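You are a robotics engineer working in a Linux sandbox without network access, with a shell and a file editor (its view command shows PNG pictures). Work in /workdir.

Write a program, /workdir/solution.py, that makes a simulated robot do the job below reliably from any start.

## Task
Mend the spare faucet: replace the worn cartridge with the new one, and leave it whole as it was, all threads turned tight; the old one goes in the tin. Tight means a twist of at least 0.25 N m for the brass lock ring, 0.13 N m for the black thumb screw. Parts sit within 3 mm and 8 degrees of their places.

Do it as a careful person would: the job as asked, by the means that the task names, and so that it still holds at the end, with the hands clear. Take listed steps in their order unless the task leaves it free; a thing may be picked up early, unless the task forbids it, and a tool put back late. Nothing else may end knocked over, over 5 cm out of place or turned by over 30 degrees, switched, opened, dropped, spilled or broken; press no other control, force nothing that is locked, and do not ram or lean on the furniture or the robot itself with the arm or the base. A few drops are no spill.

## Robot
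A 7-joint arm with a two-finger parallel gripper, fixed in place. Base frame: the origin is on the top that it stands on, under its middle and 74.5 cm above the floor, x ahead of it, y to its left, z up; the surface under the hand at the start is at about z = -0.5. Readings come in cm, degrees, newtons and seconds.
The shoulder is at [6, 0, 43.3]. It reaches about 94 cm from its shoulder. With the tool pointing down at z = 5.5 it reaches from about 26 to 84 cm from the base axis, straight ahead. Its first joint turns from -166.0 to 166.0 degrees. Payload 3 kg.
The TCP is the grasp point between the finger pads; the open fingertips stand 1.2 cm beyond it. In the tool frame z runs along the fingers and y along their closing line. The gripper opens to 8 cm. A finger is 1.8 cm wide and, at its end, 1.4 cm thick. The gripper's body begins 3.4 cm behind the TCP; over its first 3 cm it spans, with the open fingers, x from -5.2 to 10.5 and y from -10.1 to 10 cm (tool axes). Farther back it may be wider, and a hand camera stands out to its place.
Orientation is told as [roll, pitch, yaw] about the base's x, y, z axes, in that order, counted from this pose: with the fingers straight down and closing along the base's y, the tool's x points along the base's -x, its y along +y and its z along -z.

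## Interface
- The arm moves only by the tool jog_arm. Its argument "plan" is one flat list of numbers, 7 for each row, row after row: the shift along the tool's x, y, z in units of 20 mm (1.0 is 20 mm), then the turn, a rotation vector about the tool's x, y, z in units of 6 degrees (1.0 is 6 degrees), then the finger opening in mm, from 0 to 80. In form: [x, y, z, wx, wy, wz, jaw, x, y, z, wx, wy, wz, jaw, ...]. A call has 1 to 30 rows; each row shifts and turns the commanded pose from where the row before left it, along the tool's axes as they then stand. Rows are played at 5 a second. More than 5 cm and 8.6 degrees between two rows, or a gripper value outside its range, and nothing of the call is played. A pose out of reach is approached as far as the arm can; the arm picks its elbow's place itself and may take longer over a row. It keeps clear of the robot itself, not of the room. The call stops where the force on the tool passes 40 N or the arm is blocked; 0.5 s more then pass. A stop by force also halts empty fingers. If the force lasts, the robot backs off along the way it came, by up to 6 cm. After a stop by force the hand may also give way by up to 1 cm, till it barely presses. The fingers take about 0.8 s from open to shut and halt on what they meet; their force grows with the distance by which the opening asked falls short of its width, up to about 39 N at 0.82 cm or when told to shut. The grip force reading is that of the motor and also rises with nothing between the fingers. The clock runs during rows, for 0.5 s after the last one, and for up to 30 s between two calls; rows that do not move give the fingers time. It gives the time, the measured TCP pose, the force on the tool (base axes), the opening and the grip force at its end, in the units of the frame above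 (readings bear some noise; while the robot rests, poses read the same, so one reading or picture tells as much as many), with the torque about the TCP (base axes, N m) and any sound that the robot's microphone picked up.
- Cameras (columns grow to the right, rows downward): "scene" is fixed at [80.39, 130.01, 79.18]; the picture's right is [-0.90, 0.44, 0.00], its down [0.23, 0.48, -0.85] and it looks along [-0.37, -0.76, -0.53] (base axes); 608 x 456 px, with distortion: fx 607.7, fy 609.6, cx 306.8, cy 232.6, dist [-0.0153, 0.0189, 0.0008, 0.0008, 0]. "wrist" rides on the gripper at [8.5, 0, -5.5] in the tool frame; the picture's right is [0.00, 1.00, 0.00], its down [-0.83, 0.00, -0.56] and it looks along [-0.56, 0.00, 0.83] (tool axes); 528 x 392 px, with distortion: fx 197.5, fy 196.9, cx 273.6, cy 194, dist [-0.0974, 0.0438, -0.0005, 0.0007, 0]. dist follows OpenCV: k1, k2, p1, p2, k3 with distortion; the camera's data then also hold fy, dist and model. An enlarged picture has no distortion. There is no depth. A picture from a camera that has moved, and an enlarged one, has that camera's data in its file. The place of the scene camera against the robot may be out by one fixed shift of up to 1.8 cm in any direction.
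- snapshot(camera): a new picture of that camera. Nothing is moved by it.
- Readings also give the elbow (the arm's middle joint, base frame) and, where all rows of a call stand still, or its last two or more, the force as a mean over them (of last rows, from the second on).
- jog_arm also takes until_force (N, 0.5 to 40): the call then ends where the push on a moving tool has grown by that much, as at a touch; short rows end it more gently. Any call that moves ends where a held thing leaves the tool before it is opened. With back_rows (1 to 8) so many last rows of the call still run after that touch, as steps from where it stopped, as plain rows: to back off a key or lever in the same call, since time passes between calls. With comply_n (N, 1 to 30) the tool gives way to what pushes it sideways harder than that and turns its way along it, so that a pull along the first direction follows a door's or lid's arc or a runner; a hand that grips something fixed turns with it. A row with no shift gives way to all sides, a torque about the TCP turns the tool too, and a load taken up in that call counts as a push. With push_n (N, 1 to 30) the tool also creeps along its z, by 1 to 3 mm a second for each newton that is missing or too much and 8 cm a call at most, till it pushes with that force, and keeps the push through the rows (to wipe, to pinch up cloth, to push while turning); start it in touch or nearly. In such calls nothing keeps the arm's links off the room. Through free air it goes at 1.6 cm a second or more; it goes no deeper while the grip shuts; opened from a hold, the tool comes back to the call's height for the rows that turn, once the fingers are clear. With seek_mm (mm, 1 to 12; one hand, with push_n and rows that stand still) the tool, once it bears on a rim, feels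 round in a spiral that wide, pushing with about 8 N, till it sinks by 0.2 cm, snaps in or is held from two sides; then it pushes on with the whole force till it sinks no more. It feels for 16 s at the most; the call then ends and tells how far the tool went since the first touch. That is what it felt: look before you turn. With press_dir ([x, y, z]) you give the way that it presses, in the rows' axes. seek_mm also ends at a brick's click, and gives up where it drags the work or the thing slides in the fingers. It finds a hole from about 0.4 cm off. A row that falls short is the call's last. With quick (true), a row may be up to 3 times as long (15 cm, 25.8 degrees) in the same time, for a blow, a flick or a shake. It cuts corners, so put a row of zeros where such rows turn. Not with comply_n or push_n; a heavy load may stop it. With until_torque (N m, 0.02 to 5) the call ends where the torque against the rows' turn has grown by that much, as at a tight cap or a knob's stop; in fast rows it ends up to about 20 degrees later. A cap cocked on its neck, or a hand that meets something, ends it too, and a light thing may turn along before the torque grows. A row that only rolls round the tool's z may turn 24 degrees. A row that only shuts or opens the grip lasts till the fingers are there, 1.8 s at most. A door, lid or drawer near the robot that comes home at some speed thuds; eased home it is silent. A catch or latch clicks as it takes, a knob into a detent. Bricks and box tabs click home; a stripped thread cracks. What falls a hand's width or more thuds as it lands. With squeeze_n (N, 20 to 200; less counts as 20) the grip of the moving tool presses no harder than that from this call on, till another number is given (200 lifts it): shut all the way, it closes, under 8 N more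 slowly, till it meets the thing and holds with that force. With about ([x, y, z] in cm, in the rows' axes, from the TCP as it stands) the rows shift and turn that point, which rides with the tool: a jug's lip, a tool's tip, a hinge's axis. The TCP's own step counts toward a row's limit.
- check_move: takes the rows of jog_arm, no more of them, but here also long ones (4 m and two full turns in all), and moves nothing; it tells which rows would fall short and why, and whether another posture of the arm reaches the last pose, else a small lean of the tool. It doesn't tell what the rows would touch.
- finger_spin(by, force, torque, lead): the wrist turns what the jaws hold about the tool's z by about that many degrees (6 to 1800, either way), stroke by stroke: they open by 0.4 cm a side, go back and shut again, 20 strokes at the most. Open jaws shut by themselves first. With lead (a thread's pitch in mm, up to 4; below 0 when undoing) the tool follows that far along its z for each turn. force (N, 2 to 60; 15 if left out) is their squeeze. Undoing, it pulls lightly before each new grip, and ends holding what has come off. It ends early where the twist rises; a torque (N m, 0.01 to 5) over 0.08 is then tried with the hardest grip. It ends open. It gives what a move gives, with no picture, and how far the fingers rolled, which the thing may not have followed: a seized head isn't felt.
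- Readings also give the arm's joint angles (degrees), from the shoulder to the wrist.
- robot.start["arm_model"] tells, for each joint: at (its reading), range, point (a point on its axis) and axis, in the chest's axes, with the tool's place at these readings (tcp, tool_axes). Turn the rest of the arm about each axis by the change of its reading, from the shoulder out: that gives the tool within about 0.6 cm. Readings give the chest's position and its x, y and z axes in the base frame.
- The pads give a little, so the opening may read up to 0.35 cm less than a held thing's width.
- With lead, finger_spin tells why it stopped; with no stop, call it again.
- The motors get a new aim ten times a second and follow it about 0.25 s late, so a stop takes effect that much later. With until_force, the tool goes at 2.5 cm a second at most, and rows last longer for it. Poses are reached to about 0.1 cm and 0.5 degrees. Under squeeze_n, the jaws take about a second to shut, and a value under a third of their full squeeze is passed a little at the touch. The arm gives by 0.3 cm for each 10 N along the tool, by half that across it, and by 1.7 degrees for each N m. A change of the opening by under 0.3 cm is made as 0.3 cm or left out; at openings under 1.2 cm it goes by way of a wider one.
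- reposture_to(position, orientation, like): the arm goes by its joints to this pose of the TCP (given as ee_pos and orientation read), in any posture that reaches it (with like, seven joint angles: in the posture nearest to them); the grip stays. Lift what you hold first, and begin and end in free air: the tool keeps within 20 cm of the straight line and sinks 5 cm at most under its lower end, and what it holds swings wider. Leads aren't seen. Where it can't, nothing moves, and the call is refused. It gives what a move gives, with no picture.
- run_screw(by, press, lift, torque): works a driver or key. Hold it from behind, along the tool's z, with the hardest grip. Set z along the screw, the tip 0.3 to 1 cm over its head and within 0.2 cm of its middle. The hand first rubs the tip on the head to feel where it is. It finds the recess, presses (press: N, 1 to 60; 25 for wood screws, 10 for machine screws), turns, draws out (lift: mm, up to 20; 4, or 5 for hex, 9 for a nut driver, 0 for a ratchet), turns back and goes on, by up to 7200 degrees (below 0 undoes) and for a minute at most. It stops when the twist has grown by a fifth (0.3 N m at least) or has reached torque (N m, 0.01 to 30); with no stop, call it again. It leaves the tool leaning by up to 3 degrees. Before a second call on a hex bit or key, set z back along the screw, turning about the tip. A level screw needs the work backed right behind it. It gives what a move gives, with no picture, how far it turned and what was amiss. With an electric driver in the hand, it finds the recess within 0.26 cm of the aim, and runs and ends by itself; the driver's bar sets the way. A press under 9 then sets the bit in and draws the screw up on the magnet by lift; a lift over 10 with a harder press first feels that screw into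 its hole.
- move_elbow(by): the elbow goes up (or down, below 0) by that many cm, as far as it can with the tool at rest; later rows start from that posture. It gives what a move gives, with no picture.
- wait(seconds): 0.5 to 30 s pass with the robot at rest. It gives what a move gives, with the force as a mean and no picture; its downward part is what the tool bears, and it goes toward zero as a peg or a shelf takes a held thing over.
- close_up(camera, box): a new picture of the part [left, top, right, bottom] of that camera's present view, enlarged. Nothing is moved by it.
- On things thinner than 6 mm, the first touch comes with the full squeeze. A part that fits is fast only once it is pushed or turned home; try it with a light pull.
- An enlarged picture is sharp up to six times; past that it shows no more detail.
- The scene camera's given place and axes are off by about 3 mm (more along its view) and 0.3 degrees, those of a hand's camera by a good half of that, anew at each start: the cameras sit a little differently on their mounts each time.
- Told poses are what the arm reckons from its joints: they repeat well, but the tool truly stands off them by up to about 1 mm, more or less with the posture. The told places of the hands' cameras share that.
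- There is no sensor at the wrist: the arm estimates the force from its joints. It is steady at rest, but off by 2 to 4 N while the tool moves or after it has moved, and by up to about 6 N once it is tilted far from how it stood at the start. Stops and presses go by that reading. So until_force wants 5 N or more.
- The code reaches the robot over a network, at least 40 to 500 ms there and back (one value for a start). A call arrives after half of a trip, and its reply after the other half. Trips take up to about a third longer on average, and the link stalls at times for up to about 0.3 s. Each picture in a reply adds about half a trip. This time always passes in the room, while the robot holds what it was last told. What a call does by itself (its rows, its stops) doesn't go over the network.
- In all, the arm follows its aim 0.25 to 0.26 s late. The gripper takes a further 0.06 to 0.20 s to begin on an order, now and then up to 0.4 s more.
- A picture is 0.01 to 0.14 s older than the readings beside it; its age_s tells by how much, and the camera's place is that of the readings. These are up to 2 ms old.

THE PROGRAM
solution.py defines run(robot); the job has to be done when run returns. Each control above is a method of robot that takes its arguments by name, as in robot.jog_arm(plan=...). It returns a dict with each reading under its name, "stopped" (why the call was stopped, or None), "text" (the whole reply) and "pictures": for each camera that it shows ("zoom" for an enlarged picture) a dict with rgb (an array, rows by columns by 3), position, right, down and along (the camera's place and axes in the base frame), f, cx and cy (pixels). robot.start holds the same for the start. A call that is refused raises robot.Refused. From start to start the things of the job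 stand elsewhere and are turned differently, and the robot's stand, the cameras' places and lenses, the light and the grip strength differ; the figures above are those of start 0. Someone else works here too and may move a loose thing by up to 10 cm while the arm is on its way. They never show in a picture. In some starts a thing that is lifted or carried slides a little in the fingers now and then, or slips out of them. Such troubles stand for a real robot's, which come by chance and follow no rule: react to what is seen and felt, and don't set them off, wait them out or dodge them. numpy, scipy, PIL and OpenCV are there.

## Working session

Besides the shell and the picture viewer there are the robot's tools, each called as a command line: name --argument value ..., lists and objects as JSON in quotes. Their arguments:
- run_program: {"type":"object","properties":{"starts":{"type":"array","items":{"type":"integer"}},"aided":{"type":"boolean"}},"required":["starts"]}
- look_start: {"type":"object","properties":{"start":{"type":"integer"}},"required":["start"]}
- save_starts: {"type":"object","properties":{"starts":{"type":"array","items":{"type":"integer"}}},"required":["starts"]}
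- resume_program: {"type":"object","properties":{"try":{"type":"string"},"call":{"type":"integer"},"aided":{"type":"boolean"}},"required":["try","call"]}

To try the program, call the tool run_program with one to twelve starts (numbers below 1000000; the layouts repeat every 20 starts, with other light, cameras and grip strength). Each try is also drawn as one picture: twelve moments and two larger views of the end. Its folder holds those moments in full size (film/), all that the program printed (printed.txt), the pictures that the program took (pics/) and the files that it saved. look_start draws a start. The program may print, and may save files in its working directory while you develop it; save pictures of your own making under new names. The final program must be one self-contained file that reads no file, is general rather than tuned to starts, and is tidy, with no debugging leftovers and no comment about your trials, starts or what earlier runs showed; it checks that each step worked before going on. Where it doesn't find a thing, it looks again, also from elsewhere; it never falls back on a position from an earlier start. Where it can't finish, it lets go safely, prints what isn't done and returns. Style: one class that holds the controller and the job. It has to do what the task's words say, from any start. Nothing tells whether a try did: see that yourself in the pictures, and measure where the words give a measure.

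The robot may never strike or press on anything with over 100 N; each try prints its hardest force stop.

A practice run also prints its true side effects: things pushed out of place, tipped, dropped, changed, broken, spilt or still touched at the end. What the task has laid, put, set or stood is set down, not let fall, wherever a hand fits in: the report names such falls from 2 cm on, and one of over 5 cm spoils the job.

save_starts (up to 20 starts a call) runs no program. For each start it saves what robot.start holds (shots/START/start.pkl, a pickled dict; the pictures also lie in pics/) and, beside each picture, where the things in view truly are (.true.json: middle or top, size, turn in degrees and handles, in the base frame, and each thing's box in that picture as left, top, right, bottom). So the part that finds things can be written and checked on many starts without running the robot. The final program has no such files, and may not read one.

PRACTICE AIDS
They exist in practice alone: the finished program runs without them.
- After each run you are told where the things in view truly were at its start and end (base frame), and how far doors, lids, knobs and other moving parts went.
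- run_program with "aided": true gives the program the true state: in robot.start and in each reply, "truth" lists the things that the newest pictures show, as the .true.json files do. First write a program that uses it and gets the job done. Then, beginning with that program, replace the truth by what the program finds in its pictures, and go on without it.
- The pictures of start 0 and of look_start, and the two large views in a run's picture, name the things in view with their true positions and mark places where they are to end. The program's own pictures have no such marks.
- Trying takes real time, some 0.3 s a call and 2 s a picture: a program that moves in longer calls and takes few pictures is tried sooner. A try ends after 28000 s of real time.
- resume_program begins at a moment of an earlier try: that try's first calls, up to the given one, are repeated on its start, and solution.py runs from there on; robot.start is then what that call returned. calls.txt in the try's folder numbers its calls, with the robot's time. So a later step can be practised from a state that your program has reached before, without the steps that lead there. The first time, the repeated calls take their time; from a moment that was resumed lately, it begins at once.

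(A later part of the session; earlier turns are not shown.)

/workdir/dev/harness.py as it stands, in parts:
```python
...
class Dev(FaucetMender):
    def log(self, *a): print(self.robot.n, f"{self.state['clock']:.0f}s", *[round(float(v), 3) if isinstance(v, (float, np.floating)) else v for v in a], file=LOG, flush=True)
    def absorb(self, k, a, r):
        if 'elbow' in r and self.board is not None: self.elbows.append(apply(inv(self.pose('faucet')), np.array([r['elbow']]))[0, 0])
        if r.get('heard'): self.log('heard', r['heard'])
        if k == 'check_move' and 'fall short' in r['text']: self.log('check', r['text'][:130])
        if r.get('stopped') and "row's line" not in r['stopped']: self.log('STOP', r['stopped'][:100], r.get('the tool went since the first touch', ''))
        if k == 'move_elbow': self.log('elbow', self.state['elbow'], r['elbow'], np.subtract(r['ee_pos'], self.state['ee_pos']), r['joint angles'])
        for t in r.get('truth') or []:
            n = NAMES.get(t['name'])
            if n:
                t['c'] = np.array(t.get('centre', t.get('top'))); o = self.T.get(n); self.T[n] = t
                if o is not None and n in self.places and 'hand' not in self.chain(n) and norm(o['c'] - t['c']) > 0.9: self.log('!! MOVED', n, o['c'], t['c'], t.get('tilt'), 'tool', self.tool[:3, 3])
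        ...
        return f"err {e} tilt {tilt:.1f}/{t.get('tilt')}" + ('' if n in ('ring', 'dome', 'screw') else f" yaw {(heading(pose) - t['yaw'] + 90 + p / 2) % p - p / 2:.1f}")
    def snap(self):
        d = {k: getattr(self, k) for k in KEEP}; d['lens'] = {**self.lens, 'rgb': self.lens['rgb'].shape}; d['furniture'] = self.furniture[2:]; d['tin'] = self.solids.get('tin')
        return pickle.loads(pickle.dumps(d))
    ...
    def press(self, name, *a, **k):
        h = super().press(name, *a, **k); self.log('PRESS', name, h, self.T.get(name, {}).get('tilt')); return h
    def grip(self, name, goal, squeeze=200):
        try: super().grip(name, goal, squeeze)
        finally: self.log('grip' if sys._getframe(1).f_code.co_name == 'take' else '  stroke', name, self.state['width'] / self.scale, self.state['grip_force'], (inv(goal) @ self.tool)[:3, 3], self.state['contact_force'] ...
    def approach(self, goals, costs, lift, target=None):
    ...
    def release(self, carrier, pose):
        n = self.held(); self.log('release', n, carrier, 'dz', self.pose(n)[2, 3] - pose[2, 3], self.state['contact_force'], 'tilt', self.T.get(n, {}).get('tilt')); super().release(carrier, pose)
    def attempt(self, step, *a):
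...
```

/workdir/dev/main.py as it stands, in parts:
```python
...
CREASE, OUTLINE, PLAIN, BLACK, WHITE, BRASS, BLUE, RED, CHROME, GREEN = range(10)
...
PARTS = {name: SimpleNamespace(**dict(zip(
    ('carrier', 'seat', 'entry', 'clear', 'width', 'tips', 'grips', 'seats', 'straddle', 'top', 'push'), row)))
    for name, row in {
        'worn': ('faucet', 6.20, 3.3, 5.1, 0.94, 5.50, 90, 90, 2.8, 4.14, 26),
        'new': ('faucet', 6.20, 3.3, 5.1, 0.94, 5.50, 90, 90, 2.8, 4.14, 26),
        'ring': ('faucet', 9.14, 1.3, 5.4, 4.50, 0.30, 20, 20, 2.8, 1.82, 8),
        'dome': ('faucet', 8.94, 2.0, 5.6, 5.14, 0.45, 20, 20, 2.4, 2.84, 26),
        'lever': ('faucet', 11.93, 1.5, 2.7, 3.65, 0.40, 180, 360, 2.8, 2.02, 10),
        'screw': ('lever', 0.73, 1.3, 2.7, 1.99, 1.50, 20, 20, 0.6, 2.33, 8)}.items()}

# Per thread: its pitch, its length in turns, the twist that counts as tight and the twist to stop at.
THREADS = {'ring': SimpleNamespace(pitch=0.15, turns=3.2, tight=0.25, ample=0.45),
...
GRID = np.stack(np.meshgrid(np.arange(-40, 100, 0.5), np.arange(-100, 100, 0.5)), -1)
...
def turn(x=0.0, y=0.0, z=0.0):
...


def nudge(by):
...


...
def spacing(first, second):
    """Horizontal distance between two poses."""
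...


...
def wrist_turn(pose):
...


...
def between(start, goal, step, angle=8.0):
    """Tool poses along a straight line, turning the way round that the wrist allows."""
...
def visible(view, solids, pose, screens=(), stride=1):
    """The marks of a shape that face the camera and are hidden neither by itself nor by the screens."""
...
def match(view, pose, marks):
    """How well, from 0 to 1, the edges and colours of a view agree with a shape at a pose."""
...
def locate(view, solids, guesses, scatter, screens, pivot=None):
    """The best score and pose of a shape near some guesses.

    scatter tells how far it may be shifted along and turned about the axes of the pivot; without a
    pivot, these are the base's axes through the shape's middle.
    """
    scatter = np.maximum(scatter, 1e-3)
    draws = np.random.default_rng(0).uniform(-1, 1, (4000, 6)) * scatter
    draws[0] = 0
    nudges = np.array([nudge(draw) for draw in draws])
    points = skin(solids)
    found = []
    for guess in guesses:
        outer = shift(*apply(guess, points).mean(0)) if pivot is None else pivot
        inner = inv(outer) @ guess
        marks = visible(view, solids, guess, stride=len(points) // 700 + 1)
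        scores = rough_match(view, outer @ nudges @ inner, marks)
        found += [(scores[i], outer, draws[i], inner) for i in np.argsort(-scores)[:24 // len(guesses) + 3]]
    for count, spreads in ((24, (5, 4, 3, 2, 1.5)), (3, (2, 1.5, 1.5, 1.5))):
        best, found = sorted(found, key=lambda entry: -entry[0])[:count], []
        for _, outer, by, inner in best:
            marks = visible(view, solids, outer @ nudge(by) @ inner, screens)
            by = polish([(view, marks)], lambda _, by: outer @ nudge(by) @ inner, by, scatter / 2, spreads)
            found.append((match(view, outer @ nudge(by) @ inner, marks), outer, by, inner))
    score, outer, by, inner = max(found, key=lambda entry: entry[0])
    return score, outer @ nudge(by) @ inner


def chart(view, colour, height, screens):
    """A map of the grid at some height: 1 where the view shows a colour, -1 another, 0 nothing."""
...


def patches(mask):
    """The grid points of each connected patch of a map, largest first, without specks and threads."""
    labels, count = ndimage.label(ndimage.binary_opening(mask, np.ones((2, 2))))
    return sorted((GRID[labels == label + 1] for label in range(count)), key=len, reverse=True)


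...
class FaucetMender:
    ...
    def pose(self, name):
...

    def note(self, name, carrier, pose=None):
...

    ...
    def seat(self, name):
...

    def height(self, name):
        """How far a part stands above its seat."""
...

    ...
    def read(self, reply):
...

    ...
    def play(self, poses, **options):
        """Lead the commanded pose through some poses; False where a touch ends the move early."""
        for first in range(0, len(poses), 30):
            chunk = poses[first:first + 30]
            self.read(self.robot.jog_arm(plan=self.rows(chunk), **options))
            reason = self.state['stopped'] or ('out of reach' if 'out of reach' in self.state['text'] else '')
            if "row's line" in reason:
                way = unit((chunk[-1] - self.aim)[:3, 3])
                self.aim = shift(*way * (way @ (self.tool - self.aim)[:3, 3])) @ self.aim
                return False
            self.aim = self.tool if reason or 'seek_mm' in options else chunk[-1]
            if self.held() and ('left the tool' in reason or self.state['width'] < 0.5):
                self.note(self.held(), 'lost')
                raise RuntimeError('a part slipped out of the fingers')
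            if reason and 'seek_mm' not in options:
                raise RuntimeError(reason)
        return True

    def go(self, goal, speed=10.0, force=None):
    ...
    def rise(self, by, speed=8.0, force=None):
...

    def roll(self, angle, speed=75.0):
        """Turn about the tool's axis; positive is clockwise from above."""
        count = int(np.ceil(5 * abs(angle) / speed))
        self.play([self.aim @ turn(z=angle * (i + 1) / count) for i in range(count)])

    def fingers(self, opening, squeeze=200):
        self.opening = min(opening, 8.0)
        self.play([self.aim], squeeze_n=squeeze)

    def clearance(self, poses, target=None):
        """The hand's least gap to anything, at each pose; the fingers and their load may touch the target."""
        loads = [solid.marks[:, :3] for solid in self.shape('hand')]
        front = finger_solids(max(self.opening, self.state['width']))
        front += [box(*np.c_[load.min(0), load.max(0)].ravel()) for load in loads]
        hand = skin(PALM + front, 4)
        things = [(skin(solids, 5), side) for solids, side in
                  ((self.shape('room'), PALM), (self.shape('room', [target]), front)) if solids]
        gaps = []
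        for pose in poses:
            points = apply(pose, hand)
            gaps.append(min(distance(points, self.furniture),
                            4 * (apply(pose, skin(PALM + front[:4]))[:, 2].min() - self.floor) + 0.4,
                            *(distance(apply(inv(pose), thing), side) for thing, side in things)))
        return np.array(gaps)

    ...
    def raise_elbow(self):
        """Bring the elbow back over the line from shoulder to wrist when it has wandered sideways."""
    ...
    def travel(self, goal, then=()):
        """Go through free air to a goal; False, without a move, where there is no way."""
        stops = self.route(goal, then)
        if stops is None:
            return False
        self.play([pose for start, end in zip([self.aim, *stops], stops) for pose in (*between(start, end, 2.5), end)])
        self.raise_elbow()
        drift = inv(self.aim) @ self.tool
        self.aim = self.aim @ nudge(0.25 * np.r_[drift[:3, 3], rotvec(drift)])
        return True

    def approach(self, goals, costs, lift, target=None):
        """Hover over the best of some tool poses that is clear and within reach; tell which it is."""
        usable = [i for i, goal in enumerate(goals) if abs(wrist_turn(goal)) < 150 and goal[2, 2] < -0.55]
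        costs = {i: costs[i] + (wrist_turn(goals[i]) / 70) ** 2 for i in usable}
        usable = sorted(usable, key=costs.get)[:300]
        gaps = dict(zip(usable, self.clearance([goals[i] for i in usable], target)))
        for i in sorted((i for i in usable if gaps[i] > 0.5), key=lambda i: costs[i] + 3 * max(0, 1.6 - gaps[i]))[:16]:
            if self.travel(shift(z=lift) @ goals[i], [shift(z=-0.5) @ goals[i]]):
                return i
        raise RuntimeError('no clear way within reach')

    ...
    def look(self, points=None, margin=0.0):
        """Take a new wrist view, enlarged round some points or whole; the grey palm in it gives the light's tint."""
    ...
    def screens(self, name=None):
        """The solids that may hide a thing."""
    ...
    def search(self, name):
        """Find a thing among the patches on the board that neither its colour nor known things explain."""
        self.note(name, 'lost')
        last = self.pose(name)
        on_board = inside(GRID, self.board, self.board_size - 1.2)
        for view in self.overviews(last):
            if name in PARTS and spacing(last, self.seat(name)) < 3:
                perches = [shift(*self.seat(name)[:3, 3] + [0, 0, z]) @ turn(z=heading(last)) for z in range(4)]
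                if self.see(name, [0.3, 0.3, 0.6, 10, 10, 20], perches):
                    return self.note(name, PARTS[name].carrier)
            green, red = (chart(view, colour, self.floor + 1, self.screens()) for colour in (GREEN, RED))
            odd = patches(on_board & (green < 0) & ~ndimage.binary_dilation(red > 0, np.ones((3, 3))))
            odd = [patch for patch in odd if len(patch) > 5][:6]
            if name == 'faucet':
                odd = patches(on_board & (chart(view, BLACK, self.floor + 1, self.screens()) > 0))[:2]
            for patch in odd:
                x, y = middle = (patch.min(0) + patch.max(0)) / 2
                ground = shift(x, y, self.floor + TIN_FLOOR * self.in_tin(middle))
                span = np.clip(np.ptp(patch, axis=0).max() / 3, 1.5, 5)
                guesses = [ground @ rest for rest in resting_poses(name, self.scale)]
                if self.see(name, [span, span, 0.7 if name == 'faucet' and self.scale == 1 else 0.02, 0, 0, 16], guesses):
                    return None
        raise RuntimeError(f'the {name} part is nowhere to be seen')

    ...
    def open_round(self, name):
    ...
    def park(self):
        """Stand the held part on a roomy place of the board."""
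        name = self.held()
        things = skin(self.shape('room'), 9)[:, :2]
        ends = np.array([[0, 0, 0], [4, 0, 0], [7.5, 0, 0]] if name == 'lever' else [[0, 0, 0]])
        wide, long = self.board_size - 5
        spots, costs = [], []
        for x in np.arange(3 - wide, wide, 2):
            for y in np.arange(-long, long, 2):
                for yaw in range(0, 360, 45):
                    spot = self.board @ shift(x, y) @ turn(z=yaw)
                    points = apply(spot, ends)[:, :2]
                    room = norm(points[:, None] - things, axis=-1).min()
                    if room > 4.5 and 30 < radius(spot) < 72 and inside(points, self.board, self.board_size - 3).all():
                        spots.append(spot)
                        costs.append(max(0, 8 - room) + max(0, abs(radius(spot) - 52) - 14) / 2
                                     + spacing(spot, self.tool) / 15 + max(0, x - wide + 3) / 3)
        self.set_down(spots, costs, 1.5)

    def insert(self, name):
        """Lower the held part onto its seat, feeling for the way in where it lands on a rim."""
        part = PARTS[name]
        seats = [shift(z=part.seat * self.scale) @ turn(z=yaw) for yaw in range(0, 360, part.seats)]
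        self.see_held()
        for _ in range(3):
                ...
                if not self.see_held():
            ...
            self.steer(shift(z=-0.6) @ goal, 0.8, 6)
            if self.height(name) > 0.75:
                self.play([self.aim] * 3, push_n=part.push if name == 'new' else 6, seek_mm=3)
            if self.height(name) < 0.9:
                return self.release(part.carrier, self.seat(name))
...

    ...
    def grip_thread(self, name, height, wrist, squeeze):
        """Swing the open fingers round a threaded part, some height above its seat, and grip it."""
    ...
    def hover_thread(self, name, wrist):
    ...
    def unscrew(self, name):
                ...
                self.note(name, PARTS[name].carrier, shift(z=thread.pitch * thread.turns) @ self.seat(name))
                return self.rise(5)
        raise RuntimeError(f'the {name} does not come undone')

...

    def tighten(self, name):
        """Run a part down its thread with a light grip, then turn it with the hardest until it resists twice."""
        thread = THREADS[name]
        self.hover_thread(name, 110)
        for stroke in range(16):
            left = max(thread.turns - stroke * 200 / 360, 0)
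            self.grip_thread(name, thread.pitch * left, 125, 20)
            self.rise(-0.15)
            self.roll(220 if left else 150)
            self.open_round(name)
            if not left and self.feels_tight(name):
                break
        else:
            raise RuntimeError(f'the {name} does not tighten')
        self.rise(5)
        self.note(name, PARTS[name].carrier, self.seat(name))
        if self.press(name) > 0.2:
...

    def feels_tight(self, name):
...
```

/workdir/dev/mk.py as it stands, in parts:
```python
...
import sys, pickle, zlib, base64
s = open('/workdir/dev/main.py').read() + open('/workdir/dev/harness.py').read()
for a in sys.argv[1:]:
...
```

```bash
cd /workdir && sed -n '/==== fit lever/,$p' runs/028_start22/log.txt | cut -c1-170; grep -h "steer False\|STOP" runs/028_start{14,20,21,22,26,27,30}/log.txt -A1 | grep -h "release" -B2 | grep -v "^--" | grep "steer False\|release" | awk '{printf "%s ", ($3=="steer"? $6 : $4" "$7" tilt "$NF"\n")}' | sort -k2,2 | tr '\n' '|'
```

```text
473 889s ==== fit lever elbow [2. 6. 2.]
476 895s approach 18 wrist -1 lean 0 gap [1.9] at [ 3.6  15.65] r 42 0.0s
477 895s see #67 lever room 0.604 err [-0.03 -0.26  0.14] tilt 0.0/0 yaw 0.1  0.5s
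480 902s grip lever 3.662 39.2 [-0.03  0.03  0.12] [0.1, -1.4, 1.6] 173.0 -148.0
482 904s see #68 lever hand 0.49 err [-0.09 -0.14 -0.11] tilt 0.5/0 yaw 1.1 chg [-0.05 -0.    0.19] [-0.1  0.5 -1. ] 0.5s
485 910s see #69 faucet room 0.631 err [-0.03 -0.03  0.08] tilt 0.0/0 yaw 0.8  0.9s
486 910s see #70 lever hand 0.506 err [ 0.05 -0.15 -0.07] tilt 1.2/1 yaw 0.6 chg [-0.02  0.01  0.01] [-0.3 -0.9  0.9] 0.5s
487 913s   steer True h 2.405 off [ 0.01 -0.  ] [0.8, -0.9, -0.6] tilt 1
488 913s see #71 lever hand 0.498 err [ 0.01 -0.1  -0.05] tilt 1.4/1 yaw -0.2 chg [-0.01 -0.01  0.01] [-0.3  0.9  0.1] 0.5s
489 916s   steer True h 2.027 off [ 0.01 -0.02] [1.1, -0.9, 0.1] tilt 1
490 917s   steer True h 1.697 off [0.   0.01] [0.6, -1.3, -0.1] tilt 1
491 921s   steer False h -0.063 off [0.1  0.02] [0.8, -1.1, 1.0] tilt 1
491 921s release lever faucet dz -0.063 [0.8, -1.1, 1.0] tilt 1
500 936s PRESS lever 0.025 4
500 936s ==== fit screw elbow [-0.  6.  0.]
503 941s approach 18 wrist 8 lean 0 gap [4.6] at [-5.41  0.17] r 58 0.0s
506 948s PRESS screw 0.41 0
506 948s ==== tighten screw elbow [0. 2. 2.]
510 954s see #72 faucet room 0.547 err [-0.03 -0.01  0.08] tilt 0.0/0 yaw -0.1  1.3s
514 963s   stroke screw 2.037 18.6 [0.02 0.02 0.02] [2.7, -1.7, 1.1] 176.0 -147.0
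521 976s   stroke screw 2.037 18.0 [-0.02  0.    0.05] [1.3, -1.2, 1.0] -44.0 -147.0
528 991s   stroke screw 2.037 18.4 [ 0.01 -0.01  0.07] [1.9, -0.3, -0.1] 96.0 -148.0
535 1004s   stroke screw 2.037 18.9 [-0.02 -0.01  0.02] [0.2, -1.5, 0.0] -124.0 -148.0
542 1018s   stroke screw 2.037 18.6 [-0.02  0.02  0.04] [0.2, -0.9, 0.9] 16.0 -148.0
549 1032s   stroke screw 2.069 18.2 [0.   0.   0.03] [0.2, 0.2, 0.5] 155.0 -148.0
556 1046s   stroke screw 2.037 18.0 [0.01 0.01 0.07] [-0.4, -0.5, 0.8] -65.0 -148.0
563 1060s   stroke screw 2.037 18.7 [ 0.   -0.01  0.03] [0.6, -1.3, 0.8] 77.0 -148.0
570 1074s   stroke screw 2.037 18.3 [-0.04 -0.03  0.02] [-2.7, -2.6, 2.3] -24.0 -147.0
583 1090s   twist 0.128
587 1096s   stroke screw 2.005 38.5 [0.01 0.   0.02] [1.3, -1.1, 1.1] -25.0 -148.0
597 1107s   twist 0.328 0.477
602 1113s   stroke screw 2.005 39.2 [-0.01  0.01  0.06] [0.4, -1.3, 0.5] -30.0 -148.0
612 1124s   twist 0.318 0.477
617 1133s approach 18 wrist 8 lean 0 gap [4.6] at [-5.39  0.16] r 58 0.0s
620 1140s PRESS screw 0.074 0
620 1140s ==== get_clear elbow [-5.  9.  3.]
622 1142s END {'new': (0.13, 0), 'ring': (0.04, 0), 'dome': (0.13, 0), 'lever': (0.1, 0), 'screw': (0.1, 0)} lever yaw 5.0 new yaw 0.0 worn [-1.6 -1.3  3.4] faucet -7.0
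 | -0.005 dome -0.005 tilt 0| -0.005 dome -0.005 tilt 0| -0.039 dome -0.039 tilt 1| -0.111 dome -0.111 tilt 0| 0.028 dome 0.028 tilt 0| 0.051 dome 0.051 tilt 0| 0.074 dome 0.074 tilt 0| -0.063 lever -0.063 tilt 1| -0.079 lever -0.079 tilt 0| 0.012 lever 0.012 tilt 1| 0.023 lever 0.023 tilt 1| 0.285 lever 0.285 tilt 1| 1.166 lever -0.194 tilt 1| 1.327 lever 0.027 tilt 0| 2.166 new -0.17 tilt 0| 2.485 new -0.197 tilt 0| 2.585 new -0.156 tilt 0| 2.828 new -0.112 tilt 0| 2.89 new -0.052 tilt 2| 2.994 new 0.431 tilt 3|2.746 new -0.147 tilt 0| 0.185 ring 0.185 tilt 0| 0.252 ring 0.252 tilt 0| 0.276 ring 0.276 tilt 0| 0.315 ring 0.315 tilt 0| 0.345 ring 0.345 tilt 0| 0.346 ring 0.346 tilt 0| 0.388 ring 0.388 tilt 0|
```

```bash
cd /workdir && cat > dev/ed.py <<'E'
class Ed:
    def __init__(s,p='/workdir/dev/main.py'): s.p=p; s.s=open(p).read()
    def rep(s,a,b):
        assert s.s.count(a)==1,(s.s.count(a),a); s.s=s.s.replace(a,b)
    def span(s,a,b,new):
        i=s.s.index(a); j=s.s.index(b,i); s.s=s.s[:i]+new+s.s[j:]
    def save(s): compile(s.s,s.p,'exec'); open(s.p,'w').write(s.s)
E
python3 - <<'E'
import sys; sys.path.insert(0,'dev')
from ed import Ed
e=Ed()
e.rep("2.8, 4.14, 26),\n        'new'","2.8, 4.08, 26),\n        'new'"); e.rep("2.8, 4.14, 26)","2.8, 4.08, 26)")
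e.rep("4.50, 0.30, 20, 20, 2.8, 1.82, 8)","4.50, 0.40, 20, 20, 2.8, 1.72, 8)")
e.rep("5.14, 0.45, 20, 20, 2.4, 2.84, 26)","5.14, 0.55, 20, 20, 2.4, 2.81, 26)")
e.rep("0.6, 2.33, 8)","0.6, 2.38, 8)")
e.rep("            found.append((match(view, outer @ nudge(by) @ inner, marks), outer, by, inner))\n",
"""            exposure = min(1.4 * len(marks) / len(visible(view, solids, outer @ nudge(by) @ inner)), 1)
            found.append((exposure * match(view, outer @ nudge(by) @ inner, marks), outer, by, inner))
""")
e.rep("ndimage.binary_dilation(red > 0,","ndimage.binary_dilation(red >= 0,")
e.rep("self.floor) + 0.4,","self.floor) + 0.2,"); e.rep("gaps[i] > 0.5","gaps[i] > 0.3")
e.rep("""            if reason and 'seek_mm' not in options:
""","""            if 'torque grew' in reason:
                return False
            if reason and 'seek_mm' not in options:
""")
e.rep("False where a touch ends the move early","False where a touch or twist ends the move early")
e.span("    def roll(","    def fingers(",'''    def roll(self, angle, speed=75.0, **options):
        """Turn about the tool's axis; positive is clockwise from above."""
        count = int(np.ceil(5 * abs(angle) / speed))
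        return self.play([self.aim @ turn(z=angle * (i + 1) / count) for i in range(count)], **options)

''')
e.rep("""        self.play([pose for start, end in zip([self.aim, *stops], stops) for pose in (*between(start, end, 2.5), end)])
        self.raise_elbow()
""","""        self.play([*between(self.aim, stops[0], 2.5), stops[0], *between(*stops[:2], 2.5)])
        self.raise_elbow()
        if not self.go(goal, 2.5, 10):
            raise RuntimeError('something is in the way')
""")
e.rep("""        spots, costs = [], []
        for x in np.arange(3 - wide""","""        green = ndimage.uniform_filter(1.0 * chart(self.look(), GREEN, self.floor, self.screens()), 12)
        spots, costs = [], []
        for x in np.arange(3 - wide""")
e.rep("""                                     + spacing(spot, self.tool) / 15 + max(0, x - wide + 3) / 3)
""","""                                     + spacing(spot, self.tool) / 15 + max(0, x - wide + 3) / 3
                                     - 1.5 * green.flat[norm(GRID - spot[:2, 3], axis=-1).argmin()])
""")
e.rep("""            if self.height(name) > 0.75:
                self.play([self.aim] * 3, push_n=part.push if name == 'new' else 6, seek_mm=3)
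""","""            if self.height(name) > (part.entry - 0.15 if name == 'new' else 0.75):
                self.play([self.aim] * 3, push_n=6, seek_mm=3, press_dir=(-self.aim[2, :3]).tolist())
            if name == 'new':
                self.rise(-self.height(name) - 1, 0.8, part.push)
""")
e.span("    def tighten(","        self.rise(5)\n        self.note(name, PARTS[name].carrier, self.seat(name))",'''    def tighten(self, name):
        """Run a part down its thread with a light grip, then turn it with the hardest until it resists twice."""
        thread = THREADS[name]
        self.hover_thread(name, 110)
        turns_left = thread.turns
        for _ in range(24):
            self.grip_thread(name, thread.pitch * max(turns_left, 0), 125, 20)
            self.rise(-0.15)
            free = self.roll(190, 35, until_torque=thread.stop)
            turns_left -= (125 - wrist_turn(self.aim)) / 360
            self.open_round(name)
            if (turns_left < 0 or not free) and self.feels_tight(name):
                break
        else:
            raise RuntimeError(f'the {name} does not tighten')
''')
e.span("# Per thread:","TIP = ",'''# Per thread: its pitch and its length in turns; the twist that ends running it down, the twist that
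# counts as tight and the twist not to pass, in N m.
THREADS = {'ring': SimpleNamespace(pitch=0.15, turns=3.2, stop=0.2, tight=0.3, ample=0.42),
           'screw': SimpleNamespace(pitch=0.07, turns=4.3, stop=0.15, tight=0.15, ample=0.35)}

''')
e.rep("green.flat[norm(GRID - spot[:2, 3], axis=-1).argmin()]","green[cell(spot)]")
e.rep('''def patches(mask):''','''def cell(pose):
    """The row and column of the grid under a pose."""
    return tuple(np.int32((pose[:2, 3] - GRID[0, 0]) / (GRID[1, 1] - GRID[0, 0]))[::-1])


def patches(mask):''')
e.save()
h=Ed('dev/harness.py')
h.rep("self.log('PRESS', name, h, self.T.get(name, {}).get('tilt'))","self.log('PRESS', name, h, self.T.get(name, {}).get('tilt'), self.yaws())")
h.rep("self.T.get('faucet', {}).get('yaw'))","self.yaws())")
h.rep("    def snap(self):","""    def yaws(self):
        T = self.T
        if all(n in T for n in ('faucet', 'lever', 'new')): f = T['faucet']['yaw']; return f"F{f:.0f} L{(T['lever']['yaw'] - f + 180) % 360 - 180:.0f}/{T['lever']['tilt']} N{(T['new']['yaw'] - f + 45) % 90 - 45:.0f}"
    def snap(self):""")
h.rep("r.get('the tool went since the first touch', ''))","r.get('the tool went since the first touch', ''), r['moment'][2], r['joint angles'][6])")
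h.rep("r['stopped'][:100]","r['stopped'][:70]")
h.rep("'tilt', self.T.get(n, {}).get('tilt')); super().release","'tilt', self.T.get(n, {}).get('tilt'), self.yaws()); super().release")
h.save()
E
python3 dev/mk.py
```

```text
(no output)
```

run_program --starts '[23,24,25,28,29,31,32,33,35,36,37,38]' --aided true

```text
start 23: the program ran to its end; ended at 785 s after 573 calls; force stops 0; side effects: none; picture: runs/029_start23/film.png
truly, at the start (base frame, cm): new cartridge middle [25.8, 16.5, 3.7], turned -78.0 degrees; tap lever middle [43.5, 32.7, 13.3], turned -141.0 degrees; chrome dome middle [45.5, 30.2, 10.4], turned -141.0 degrees; black thumb screw middle [45.5, 30.2, 13.8], turned -36.0 degrees; scrap top [55.4, 50.1, 0.7], turned -141.0 degrees; spare faucet middle [43.6, 32.6, 5.2], turned -141.0 degrees; tap parts board middle [42.2, 34.3, -0.2], turned -141.0 degrees; tin middle [55.4, 50.1, 1.6], turned -141.0 degrees
truly, at the end (base frame, cm): new cartridge middle [45.6, 30.2, 9.9], turned 128.0 degrees; tap lever middle [27.5, 31.2, 1.6], turned -141.0 degrees; brass lock ring middle [45.6, 30.2, 10.0], turned 108.0 degrees; chrome dome middle [56.0, 31.7, 1.6], turned -142.0 degrees; black thumb screw middle [29.6, 28.7, 2.1], turned 62.0 degrees; worn cartridge middle [55.4, 50.2, 4.1], turned -95.0 degrees; scrap top [55.4, 50.1, 0.7], turned -141.0 degrees; spare faucet middle [43.6, 32.6, 5.2], turned -141.0 degrees; tin middle [55.4, 50.1, 1.6], turned -141.0 degrees; tap parts board middle [42.2, 34.4, -0.2], turned -141.0 degrees; tap leaflet middle [58.8, 7.6, 12.7], turned -131.0 degrees
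Not done (no clear way within reach): fit the dome; fit the lever; fit the thumb screw; tighten the thumb screw

start 24: the program ran to its end; ended at 1161 s after 772 calls; force stops 0; side effects: none; picture: runs/029_start24/film.png
truly, at the start (base frame, cm): new cartridge middle [32.4, 30.0, 4.1], turned -84.0 degrees; tap lever middle [42.3, 45.1, 13.4], turned -128.0 degrees; chrome dome middle [44.8, 43.1, 10.7], turned -128.0 degrees; black thumb screw middle [44.8, 43.1, 14.1], turned -108.0 degrees; scrap top [50.3, 64.8, 1.1], turned -128.0 degrees; tap leaflet middle [64.8, 29.3, 13.9], turned -129.0 degrees; spare faucet middle [42.4, 45.0, 5.6], turned -128.0 degrees
truly, at the end (base frame, cm): tap lever middle [42.5, 44.8, 13.5], turned -131.0 degrees; chrome dome middle [44.9, 42.7, 10.7], turned 170.0 degrees; black thumb screw middle [44.9, 42.7, 14.0], turned 51.0 degrees; worn cartridge middle [48.7, 63.0, 4.6], turned -83.0 degrees; scrap top [50.2, 64.8, 1.1], turned -128.0 degrees; spare faucet middle [42.5, 44.7, 5.6], turned -130.0 degrees; tap parts board middle [40.6, 46.3, 0.3], turned -128.0 degrees; tap leaflet middle [64.8, 29.3, 13.9], turned -129.0 degrees; tin middle [50.2, 64.8, 2.0], turned -128.0 degrees
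The faucet is mended.

start 25: the program ran to its end; ended at 509 s after 284 calls; force stops 0; side effects: none; picture: runs/029_start25/film.png
truly, at the start (base frame, cm): new cartridge middle [28.8, 1.2, 3.9], turned -175.0 degrees; tap lever middle [51.8, 4.6, 13.8], turned -176.0 degrees; chrome dome middle [52.0, 1.2, 10.9], turned -176.0 degrees; black thumb screw middle [52.0, 1.2, 14.5], turned 177.0 degrees; scrap top [71.6, 11.8, 0.6], turned -176.0 degrees; tap leaflet middle [55.1, -26.1, 13.3], turned -165.0 degrees; spare faucet middle [51.8, 4.5, 5.4], turned -176.0 degrees; tap parts board middle [51.6, 6.6, -0.2], turned -176.0 degrees
truly, at the end (base frame, cm): new cartridge middle [32.4, -4.0, 1.9], turned -173.0 degrees; tap lever middle [38.1, 13.0, 1.7], turned -177.0 degrees; brass lock ring middle [72.9, 1.9, 1.1], turned 57.0 degrees; chrome dome middle [65.0, 1.4, 1.7], turned -177.0 degrees; black thumb screw middle [38.3, 9.6, 2.2], turned -168.0 degrees; worn cartridge middle [71.5, 11.9, 4.3], turned -131.0 degrees; scrap top [71.6, 11.8, 0.6], turned -176.0 degrees; spare faucet middle [51.8, 4.5, 5.4], turned -177.0 degrees; tap parts board middle [51.6, 6.7, -0.2], turned -176.0 degrees; tap leaflet middle [55.1, -26.1, 13.3], turned -165.0 degrees; tin middle [71.6, 11.8, 1.5], turned -176.0 degrees
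Not done (no clear way within reach): fit the new cartridge; fit the lock ring; tighten the lock ring; fit the dome; fit the lever; fit the thumb screw; tighten the thumb screw

start 28: the program ran to its end; ended at 1194 s after 863 calls; force stops 0; side effects: none; picture: runs/029_start28/film.png
truly, at the start (base frame, cm): new cartridge middle [33.9, 27.0, 4.3], turned 116.0 degrees; tap lever middle [48.2, 40.5, 14.2], turned -139.0 degrees; chrome dome middle [50.4, 38.0, 11.2], turned -139.0 degrees; black thumb screw middle [50.4, 38.0, 14.7], turned -139.0 degrees; scrap top [59.7, 58.5, 1.1], turned -139.0 degrees; tap leaflet middle [65.3, 21.0, 12.9], turned -139.0 degrees; spare faucet middle [48.3, 40.4, 5.8], turned -139.0 degrees; tap parts board middle [46.9, 42.1, 0.2], turned -139.0 degrees
truly, at the end (base frame, cm): tap lever middle [48.5, 40.4, 14.2], turned -141.0 degrees; chrome dome middle [50.6, 37.8, 11.2], turned -160.0 degrees; black thumb screw middle [50.6, 37.8, 14.7], turned -150.0 degrees; worn cartridge middle [58.1, 57.5, 4.7], turned -94.0 degrees; scrap top [59.7, 58.6, 1.1], turned -139.0 degrees; spare faucet middle [48.5, 40.2, 5.8], turned -139.0 degrees; tap parts board middle [46.9, 42.1, 0.2], turned -139.0 degrees; tap leaflet middle [65.3, 21.0, 12.9], turned -139.0 degrees; tin middle [59.7, 58.6, 2.1], turned -139.0 degrees
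The faucet is mended.

start 29: the program ran to its end; ended at 932 s after 682 calls; force stops 0; side effects: none; picture: runs/029_start29/film.png
truly, at the start (base frame, cm): new cartridge middle [28.6, -1.7, 3.9], turned 163.0 degrees; tap lever middle [46.3, 8.6, 13.2], turned -169.0 degrees; chrome dome middle [46.8, 5.5, 10.3], turned -169.0 degrees; black thumb screw middle [46.8, 5.5, 13.7], turned -169.0 degrees; scrap top [65.0, 17.8, 0.8], turned -169.0 degrees; spare faucet middle [46.3, 8.4, 5.3], turned -169.0 degrees; tap parts board middle [45.9, 10.5, 0.0], turned -169.0 degrees
truly, at the end (base frame, cm): new cartridge middle [46.8, 5.5, 9.8], turned 99.0 degrees; tap lever middle [64.4, 8.3, 1.8], turned 101.0 degrees; brass lock ring middle [46.7, 5.4, 10.0], turned 31.0 degrees; chrome dome middle [46.7, 5.4, 10.3], turned -170.0 degrees; black thumb screw middle [61.3, 7.7, 2.3], turned 60.0 degrees; worn cartridge middle [64.8, 18.0, 4.2], turned -123.0 degrees; scrap top [65.0, 17.9, 0.8], turned -169.0 degrees; spare faucet middle [46.2, 8.4, 5.3], turned -170.0 degrees; tap parts board middle [45.9, 10.5, 0.0], turned -169.0 degrees; tap leaflet middle [47.9, -19.5, 13.0], turned -172.0 degrees; tin middle [65.0, 17.9, 1.7], turned -169.0 degrees
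Not done (no clear way within reach): fit the lever; fit the thumb screw; tighten the thumb screw

start 31: the program ran to its end; ended at 1117 s after 730 calls; force stops 0; side effects: none; picture: runs/029_start31/film.png
truly, at the start (base frame, cm): new cartridge middle [43.1, 17.2, 3.7], turned 125.0 degrees; tap lever middle [47.4, 28.9, 13.3], turned -142.0 degrees; chrome dome middle [49.4, 26.3, 10.5], turned -142.0 degrees; black thumb screw middle [49.4, 26.3, 14.0], turned -85.0 degrees; scrap top [59.9, 45.7, 0.5], turned -142.0 degrees; spare faucet middle [47.5, 28.7, 5.2], turned -142.0 degrees; tap parts board middle [46.2, 30.4, -0.3], turned -142.0 degrees; tin middle [59.9, 45.7, 1.4], turned -142.0 degrees
truly, at the end (base frame, cm): tap lever middle [48.4, 27.3, 13.4], turned -95.0 degrees; chrome dome middle [51.7, 26.9, 10.5], turned 166.0 degrees; black thumb screw middle [51.7, 26.9, 13.9], turned -107.0 degrees; worn cartridge middle [59.8, 45.9, 4.1], turned -97.0 degrees; scrap top [59.9, 45.7, 0.5], turned -142.0 degrees; spare faucet middle [48.5, 27.2, 5.2], turned -95.0 degrees; tap parts board middle [46.2, 30.5, -0.3], turned -142.0 degrees; tin middle [59.9, 45.7, 1.4], turned -142.0 degrees; tap leaflet middle [68.0, 4.6, 12.8], turned -140.0 degrees
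The faucet is mended.

start 32: the program ran to its end; ended at 731 s after 535 calls; force stops 0; side effects: none; picture: runs/029_start32/film.png
truly, at the start (base frame, cm): new cartridge middle [17.0, 26.5, 3.7], turned -163.0 degrees; tap lever middle [16.2, 44.2, 13.0], turned -101.0 degrees; chrome dome middle [19.4, 43.6, 10.2], turned -101.0 degrees; black thumb screw middle [19.4, 43.6, 13.7], turned -38.0 degrees; scrap top [14.3, 65.0, 0.6], turned -101.0 degrees; tap leaflet middle [40.1, 34.8, 12.4], turned -97.0 degrees
truly, at the end (base frame, cm): new cartridge middle [19.3, 43.6, 9.7], turned 168.0 degrees; tap lever middle [24.1, 62.3, 1.5], turned 168.0 degrees; brass lock ring middle [19.3, 43.6, 9.9], turned 10.0 degrees; chrome dome middle [19.3, 43.6, 10.2], turned -101.0 degrees; black thumb screw middle [23.5, 59.2, 2.0], turned 31.0 degrees; worn cartridge middle [14.3, 64.7, 4.1], turned -56.0 degrees; scrap top [14.2, 65.0, 0.6], turned -101.0 degrees; spare faucet middle [16.3, 44.2, 5.1], turned -101.0 degrees; tap parts board middle [14.2, 44.6, -0.2], turned -101.0 degrees; tap leaflet middle [40.1, 34.8, 12.4], turned -97.0 degrees; tin middle [14.2, 65.0, 1.5], turned -101.0 degrees
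Not done (no clear way within reach): fit the lever; fit the thumb screw; tighten the thumb screw

start 33: the program ran to its end; ended at 481 s after 309 calls; force stops 0; side effects: none; picture: runs/029_start33/film.png
truly, at the start (base frame, cm): new cartridge middle [32.0, 13.5, 3.9], turned -140.0 degrees; tap lever middle [42.6, 27.5, 13.3], turned -142.0 degrees; chrome dome middle [44.6, 24.9, 10.5], turned -142.0 degrees; black thumb screw middle [44.6, 24.9, 14.0], turned -70.0 degrees; scrap top [55.6, 45.1, 0.8], turned -142.0 degrees
truly, at the end (base frame, cm): new cartridge middle [44.6, 24.8, 10.0], turned -143.0 degrees; tap lever middle [27.4, 27.9, 1.7], turned 172.0 degrees; brass lock ring middle [35.6, 33.6, 1.2], turned 113.0 degrees; chrome dome middle [56.4, 32.5, 1.8], turned -142.0 degrees; black thumb screw middle [27.0, 24.7, 2.2], turned 123.0 degrees; worn cartridge middle [55.6, 45.0, 4.3], turned -98.0 degrees; scrap top [55.6, 45.0, 0.8], turned -142.0 degrees; spare faucet middle [42.7, 27.2, 5.3], turned -143.0 degrees; tap parts board middle [41.3, 29.1, -0.1], turned -142.0 degrees; tin middle [55.6, 45.0, 1.8], turned -142.0 degrees; tap leaflet middle [53.3, 1.8, 13.4], turned -137.0 degrees
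Not done (no clear way within reach): fit the lock ring; tighten the lock ring; fit the dome; fit the lever; fit the thumb screw; tighten the thumb screw

start 35: the program ran to its end; ended at 1386 s after 947 calls; force stops 0; side effects: none; picture: runs/029_start35/film.png
truly, at the start (base frame, cm): new cartridge middle [53.3, 7.5, 4.0], turned 175.0 degrees; tap lever middle [56.4, 21.3, 13.3], turned -148.0 degrees; chrome dome middle [58.1, 18.6, 10.5], turned -148.0 degrees; black thumb screw middle [58.1, 18.6, 13.8], turned -148.0 degrees; scrap top [70.9, 37.4, 1.0], turned -148.0 degrees; tap leaflet middle [68.0, -4.6, 12.9], turned -153.0 degrees; spare faucet middle [56.5, 21.2, 5.4], turned -148.0 degrees; tap parts board middle [55.3, 23.0, 0.2], turned -148.0 degrees
truly, at the end (base frame, cm): tap lever middle [56.5, 21.3, 13.3], turned -151.0 degrees; chrome dome middle [58.0, 18.5, 10.5], turned 131.0 degrees; black thumb screw middle [58.0, 18.5, 13.8], turned -144.0 degrees; worn cartridge middle [71.0, 37.5, 4.4], turned -102.0 degrees; scrap top [71.0, 37.4, 1.0], turned -147.0 degrees; spare faucet middle [56.5, 21.1, 5.4], turned -149.0 degrees; tap parts board middle [55.4, 23.0, 0.2], turned -147.0 degrees; tap leaflet middle [68.0, -4.6, 12.9], turned -153.0 degrees; tin middle [71.0, 37.4, 1.9], turned -147.0 degrees
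The faucet is mended.

start 36: the program ran to its end; ended at 1024 s after 700 calls; force stops 0; side effects: none; picture: runs/029_start36/film.png
truly, at the start (base frame, cm): new cartridge middle [35.9, 17.4, 3.9], turned 116.0 degrees; tap lever middle [48.7, 34.4, 13.6], turned -132.0 degrees; chrome dome middle [51.1, 32.2, 10.7], turned -132.0 degrees; black thumb screw middle [51.1, 32.2, 14.2], turned 2.0 degrees; scrap top [57.9, 53.7, 0.7], turned -132.0 degrees; spare faucet middle [48.8, 34.3, 5.4], turned -132.0 degrees; tap parts board middle [47.1, 35.8, -0.1], turned -132.0 degrees
truly, at the end (base frame, cm): tap lever middle [48.8, 34.5, 13.6], turned -134.0 degrees; chrome dome middle [51.1, 32.2, 10.7], turned -134.0 degrees; black thumb screw middle [51.1, 32.2, 14.1], turned -164.0 degrees; worn cartridge middle [58.0, 54.0, 4.3], turned -90.0 degrees; scrap top [58.0, 53.8, 0.7], turned -132.0 degrees; spare faucet middle [48.8, 34.3, 5.4], turned -133.0 degrees; tap parts board middle [47.1, 35.9, -0.1], turned -132.0 degrees; tap leaflet middle [71.1, 13.5, 13.7], turned -141.0 degrees; tin middle [58.0, 53.8, 1.7], turned -132.0 degrees
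The faucet is mended.

start 37: the program ran to its end; ended at 1239 s after 944 calls; force stops 0; side effects: none; picture: runs/029_start37/film.png
truly, at the start (base frame, cm): new cartridge middle [45.5, 23.4, 3.5], turned 94.0 degrees; tap lever middle [55.2, 26.4, 12.9], turned -147.0 degrees; chrome dome middle [57.0, 23.7, 10.1], turned -147.0 degrees; black thumb screw middle [57.0, 23.7, 13.6], turned -128.0 degrees; scrap top [69.2, 42.5, 0.4], turned -147.0 degrees; spare faucet middle [55.3, 26.3, 4.9], turned -147.0 degrees; tap parts board middle [54.2, 28.1, -0.4], turned -147.0 degrees
truly, at the end (base frame, cm): tap lever middle [55.5, 26.5, 13.0], turned -150.0 degrees; chrome dome middle [57.1, 23.6, 10.1], turned -109.0 degrees; black thumb screw middle [57.1, 23.6, 13.5], turned -115.0 degrees; worn cartridge middle [69.0, 42.7, 3.9], turned -101.0 degrees; scrap top [69.2, 42.6, 0.4], turned -147.0 degrees; spare faucet middle [55.5, 26.2, 4.9], turned -149.0 degrees; tap parts board middle [54.2, 28.2, -0.4], turned -147.0 degrees; tap leaflet middle [71.9, 1.8, 12.6], turned -139.0 degrees; tin middle [69.2, 42.6, 1.3], turned -147.0 degrees
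The faucet is mended.

start 38: the program ran to its end; ended at 1113 s after 898 calls; force stops 0; side effects: none; picture: runs/029_start38/film.png
truly, at the start (base frame, cm): new cartridge middle [42.4, 3.1, 3.6], turned 171.0 degrees; tap lever middle [56.0, 13.5, 13.1], turned -166.0 degrees; chrome dome middle [56.8, 10.4, 10.2], turned -166.0 degrees; black thumb screw middle [56.8, 10.4, 13.6], turned -166.0 degrees; scrap top [74.8, 24.2, 0.4], turned -166.0 degrees
truly, at the end (base frame, cm): tap lever middle [56.1, 13.5, 13.1], turned -169.0 degrees; chrome dome middle [56.7, 10.3, 10.2], turned -168.0 degrees; black thumb screw middle [56.7, 10.3, 13.6], turned -100.0 degrees; worn cartridge middle [74.7, 24.1, 3.9], turned -121.0 degrees; scrap top [74.8, 24.2, 0.4], turned -166.0 degrees; spare faucet middle [56.1, 13.3, 5.0], turned -168.0 degrees; tap parts board middle [55.6, 15.6, -0.4], turned -166.0 degrees; tap leaflet middle [55.0, -12.9, 13.2], turned -165.0 degrees; tin middle [74.8, 24.2, 1.3], turned -166.0 degrees
The faucet is mended.
```

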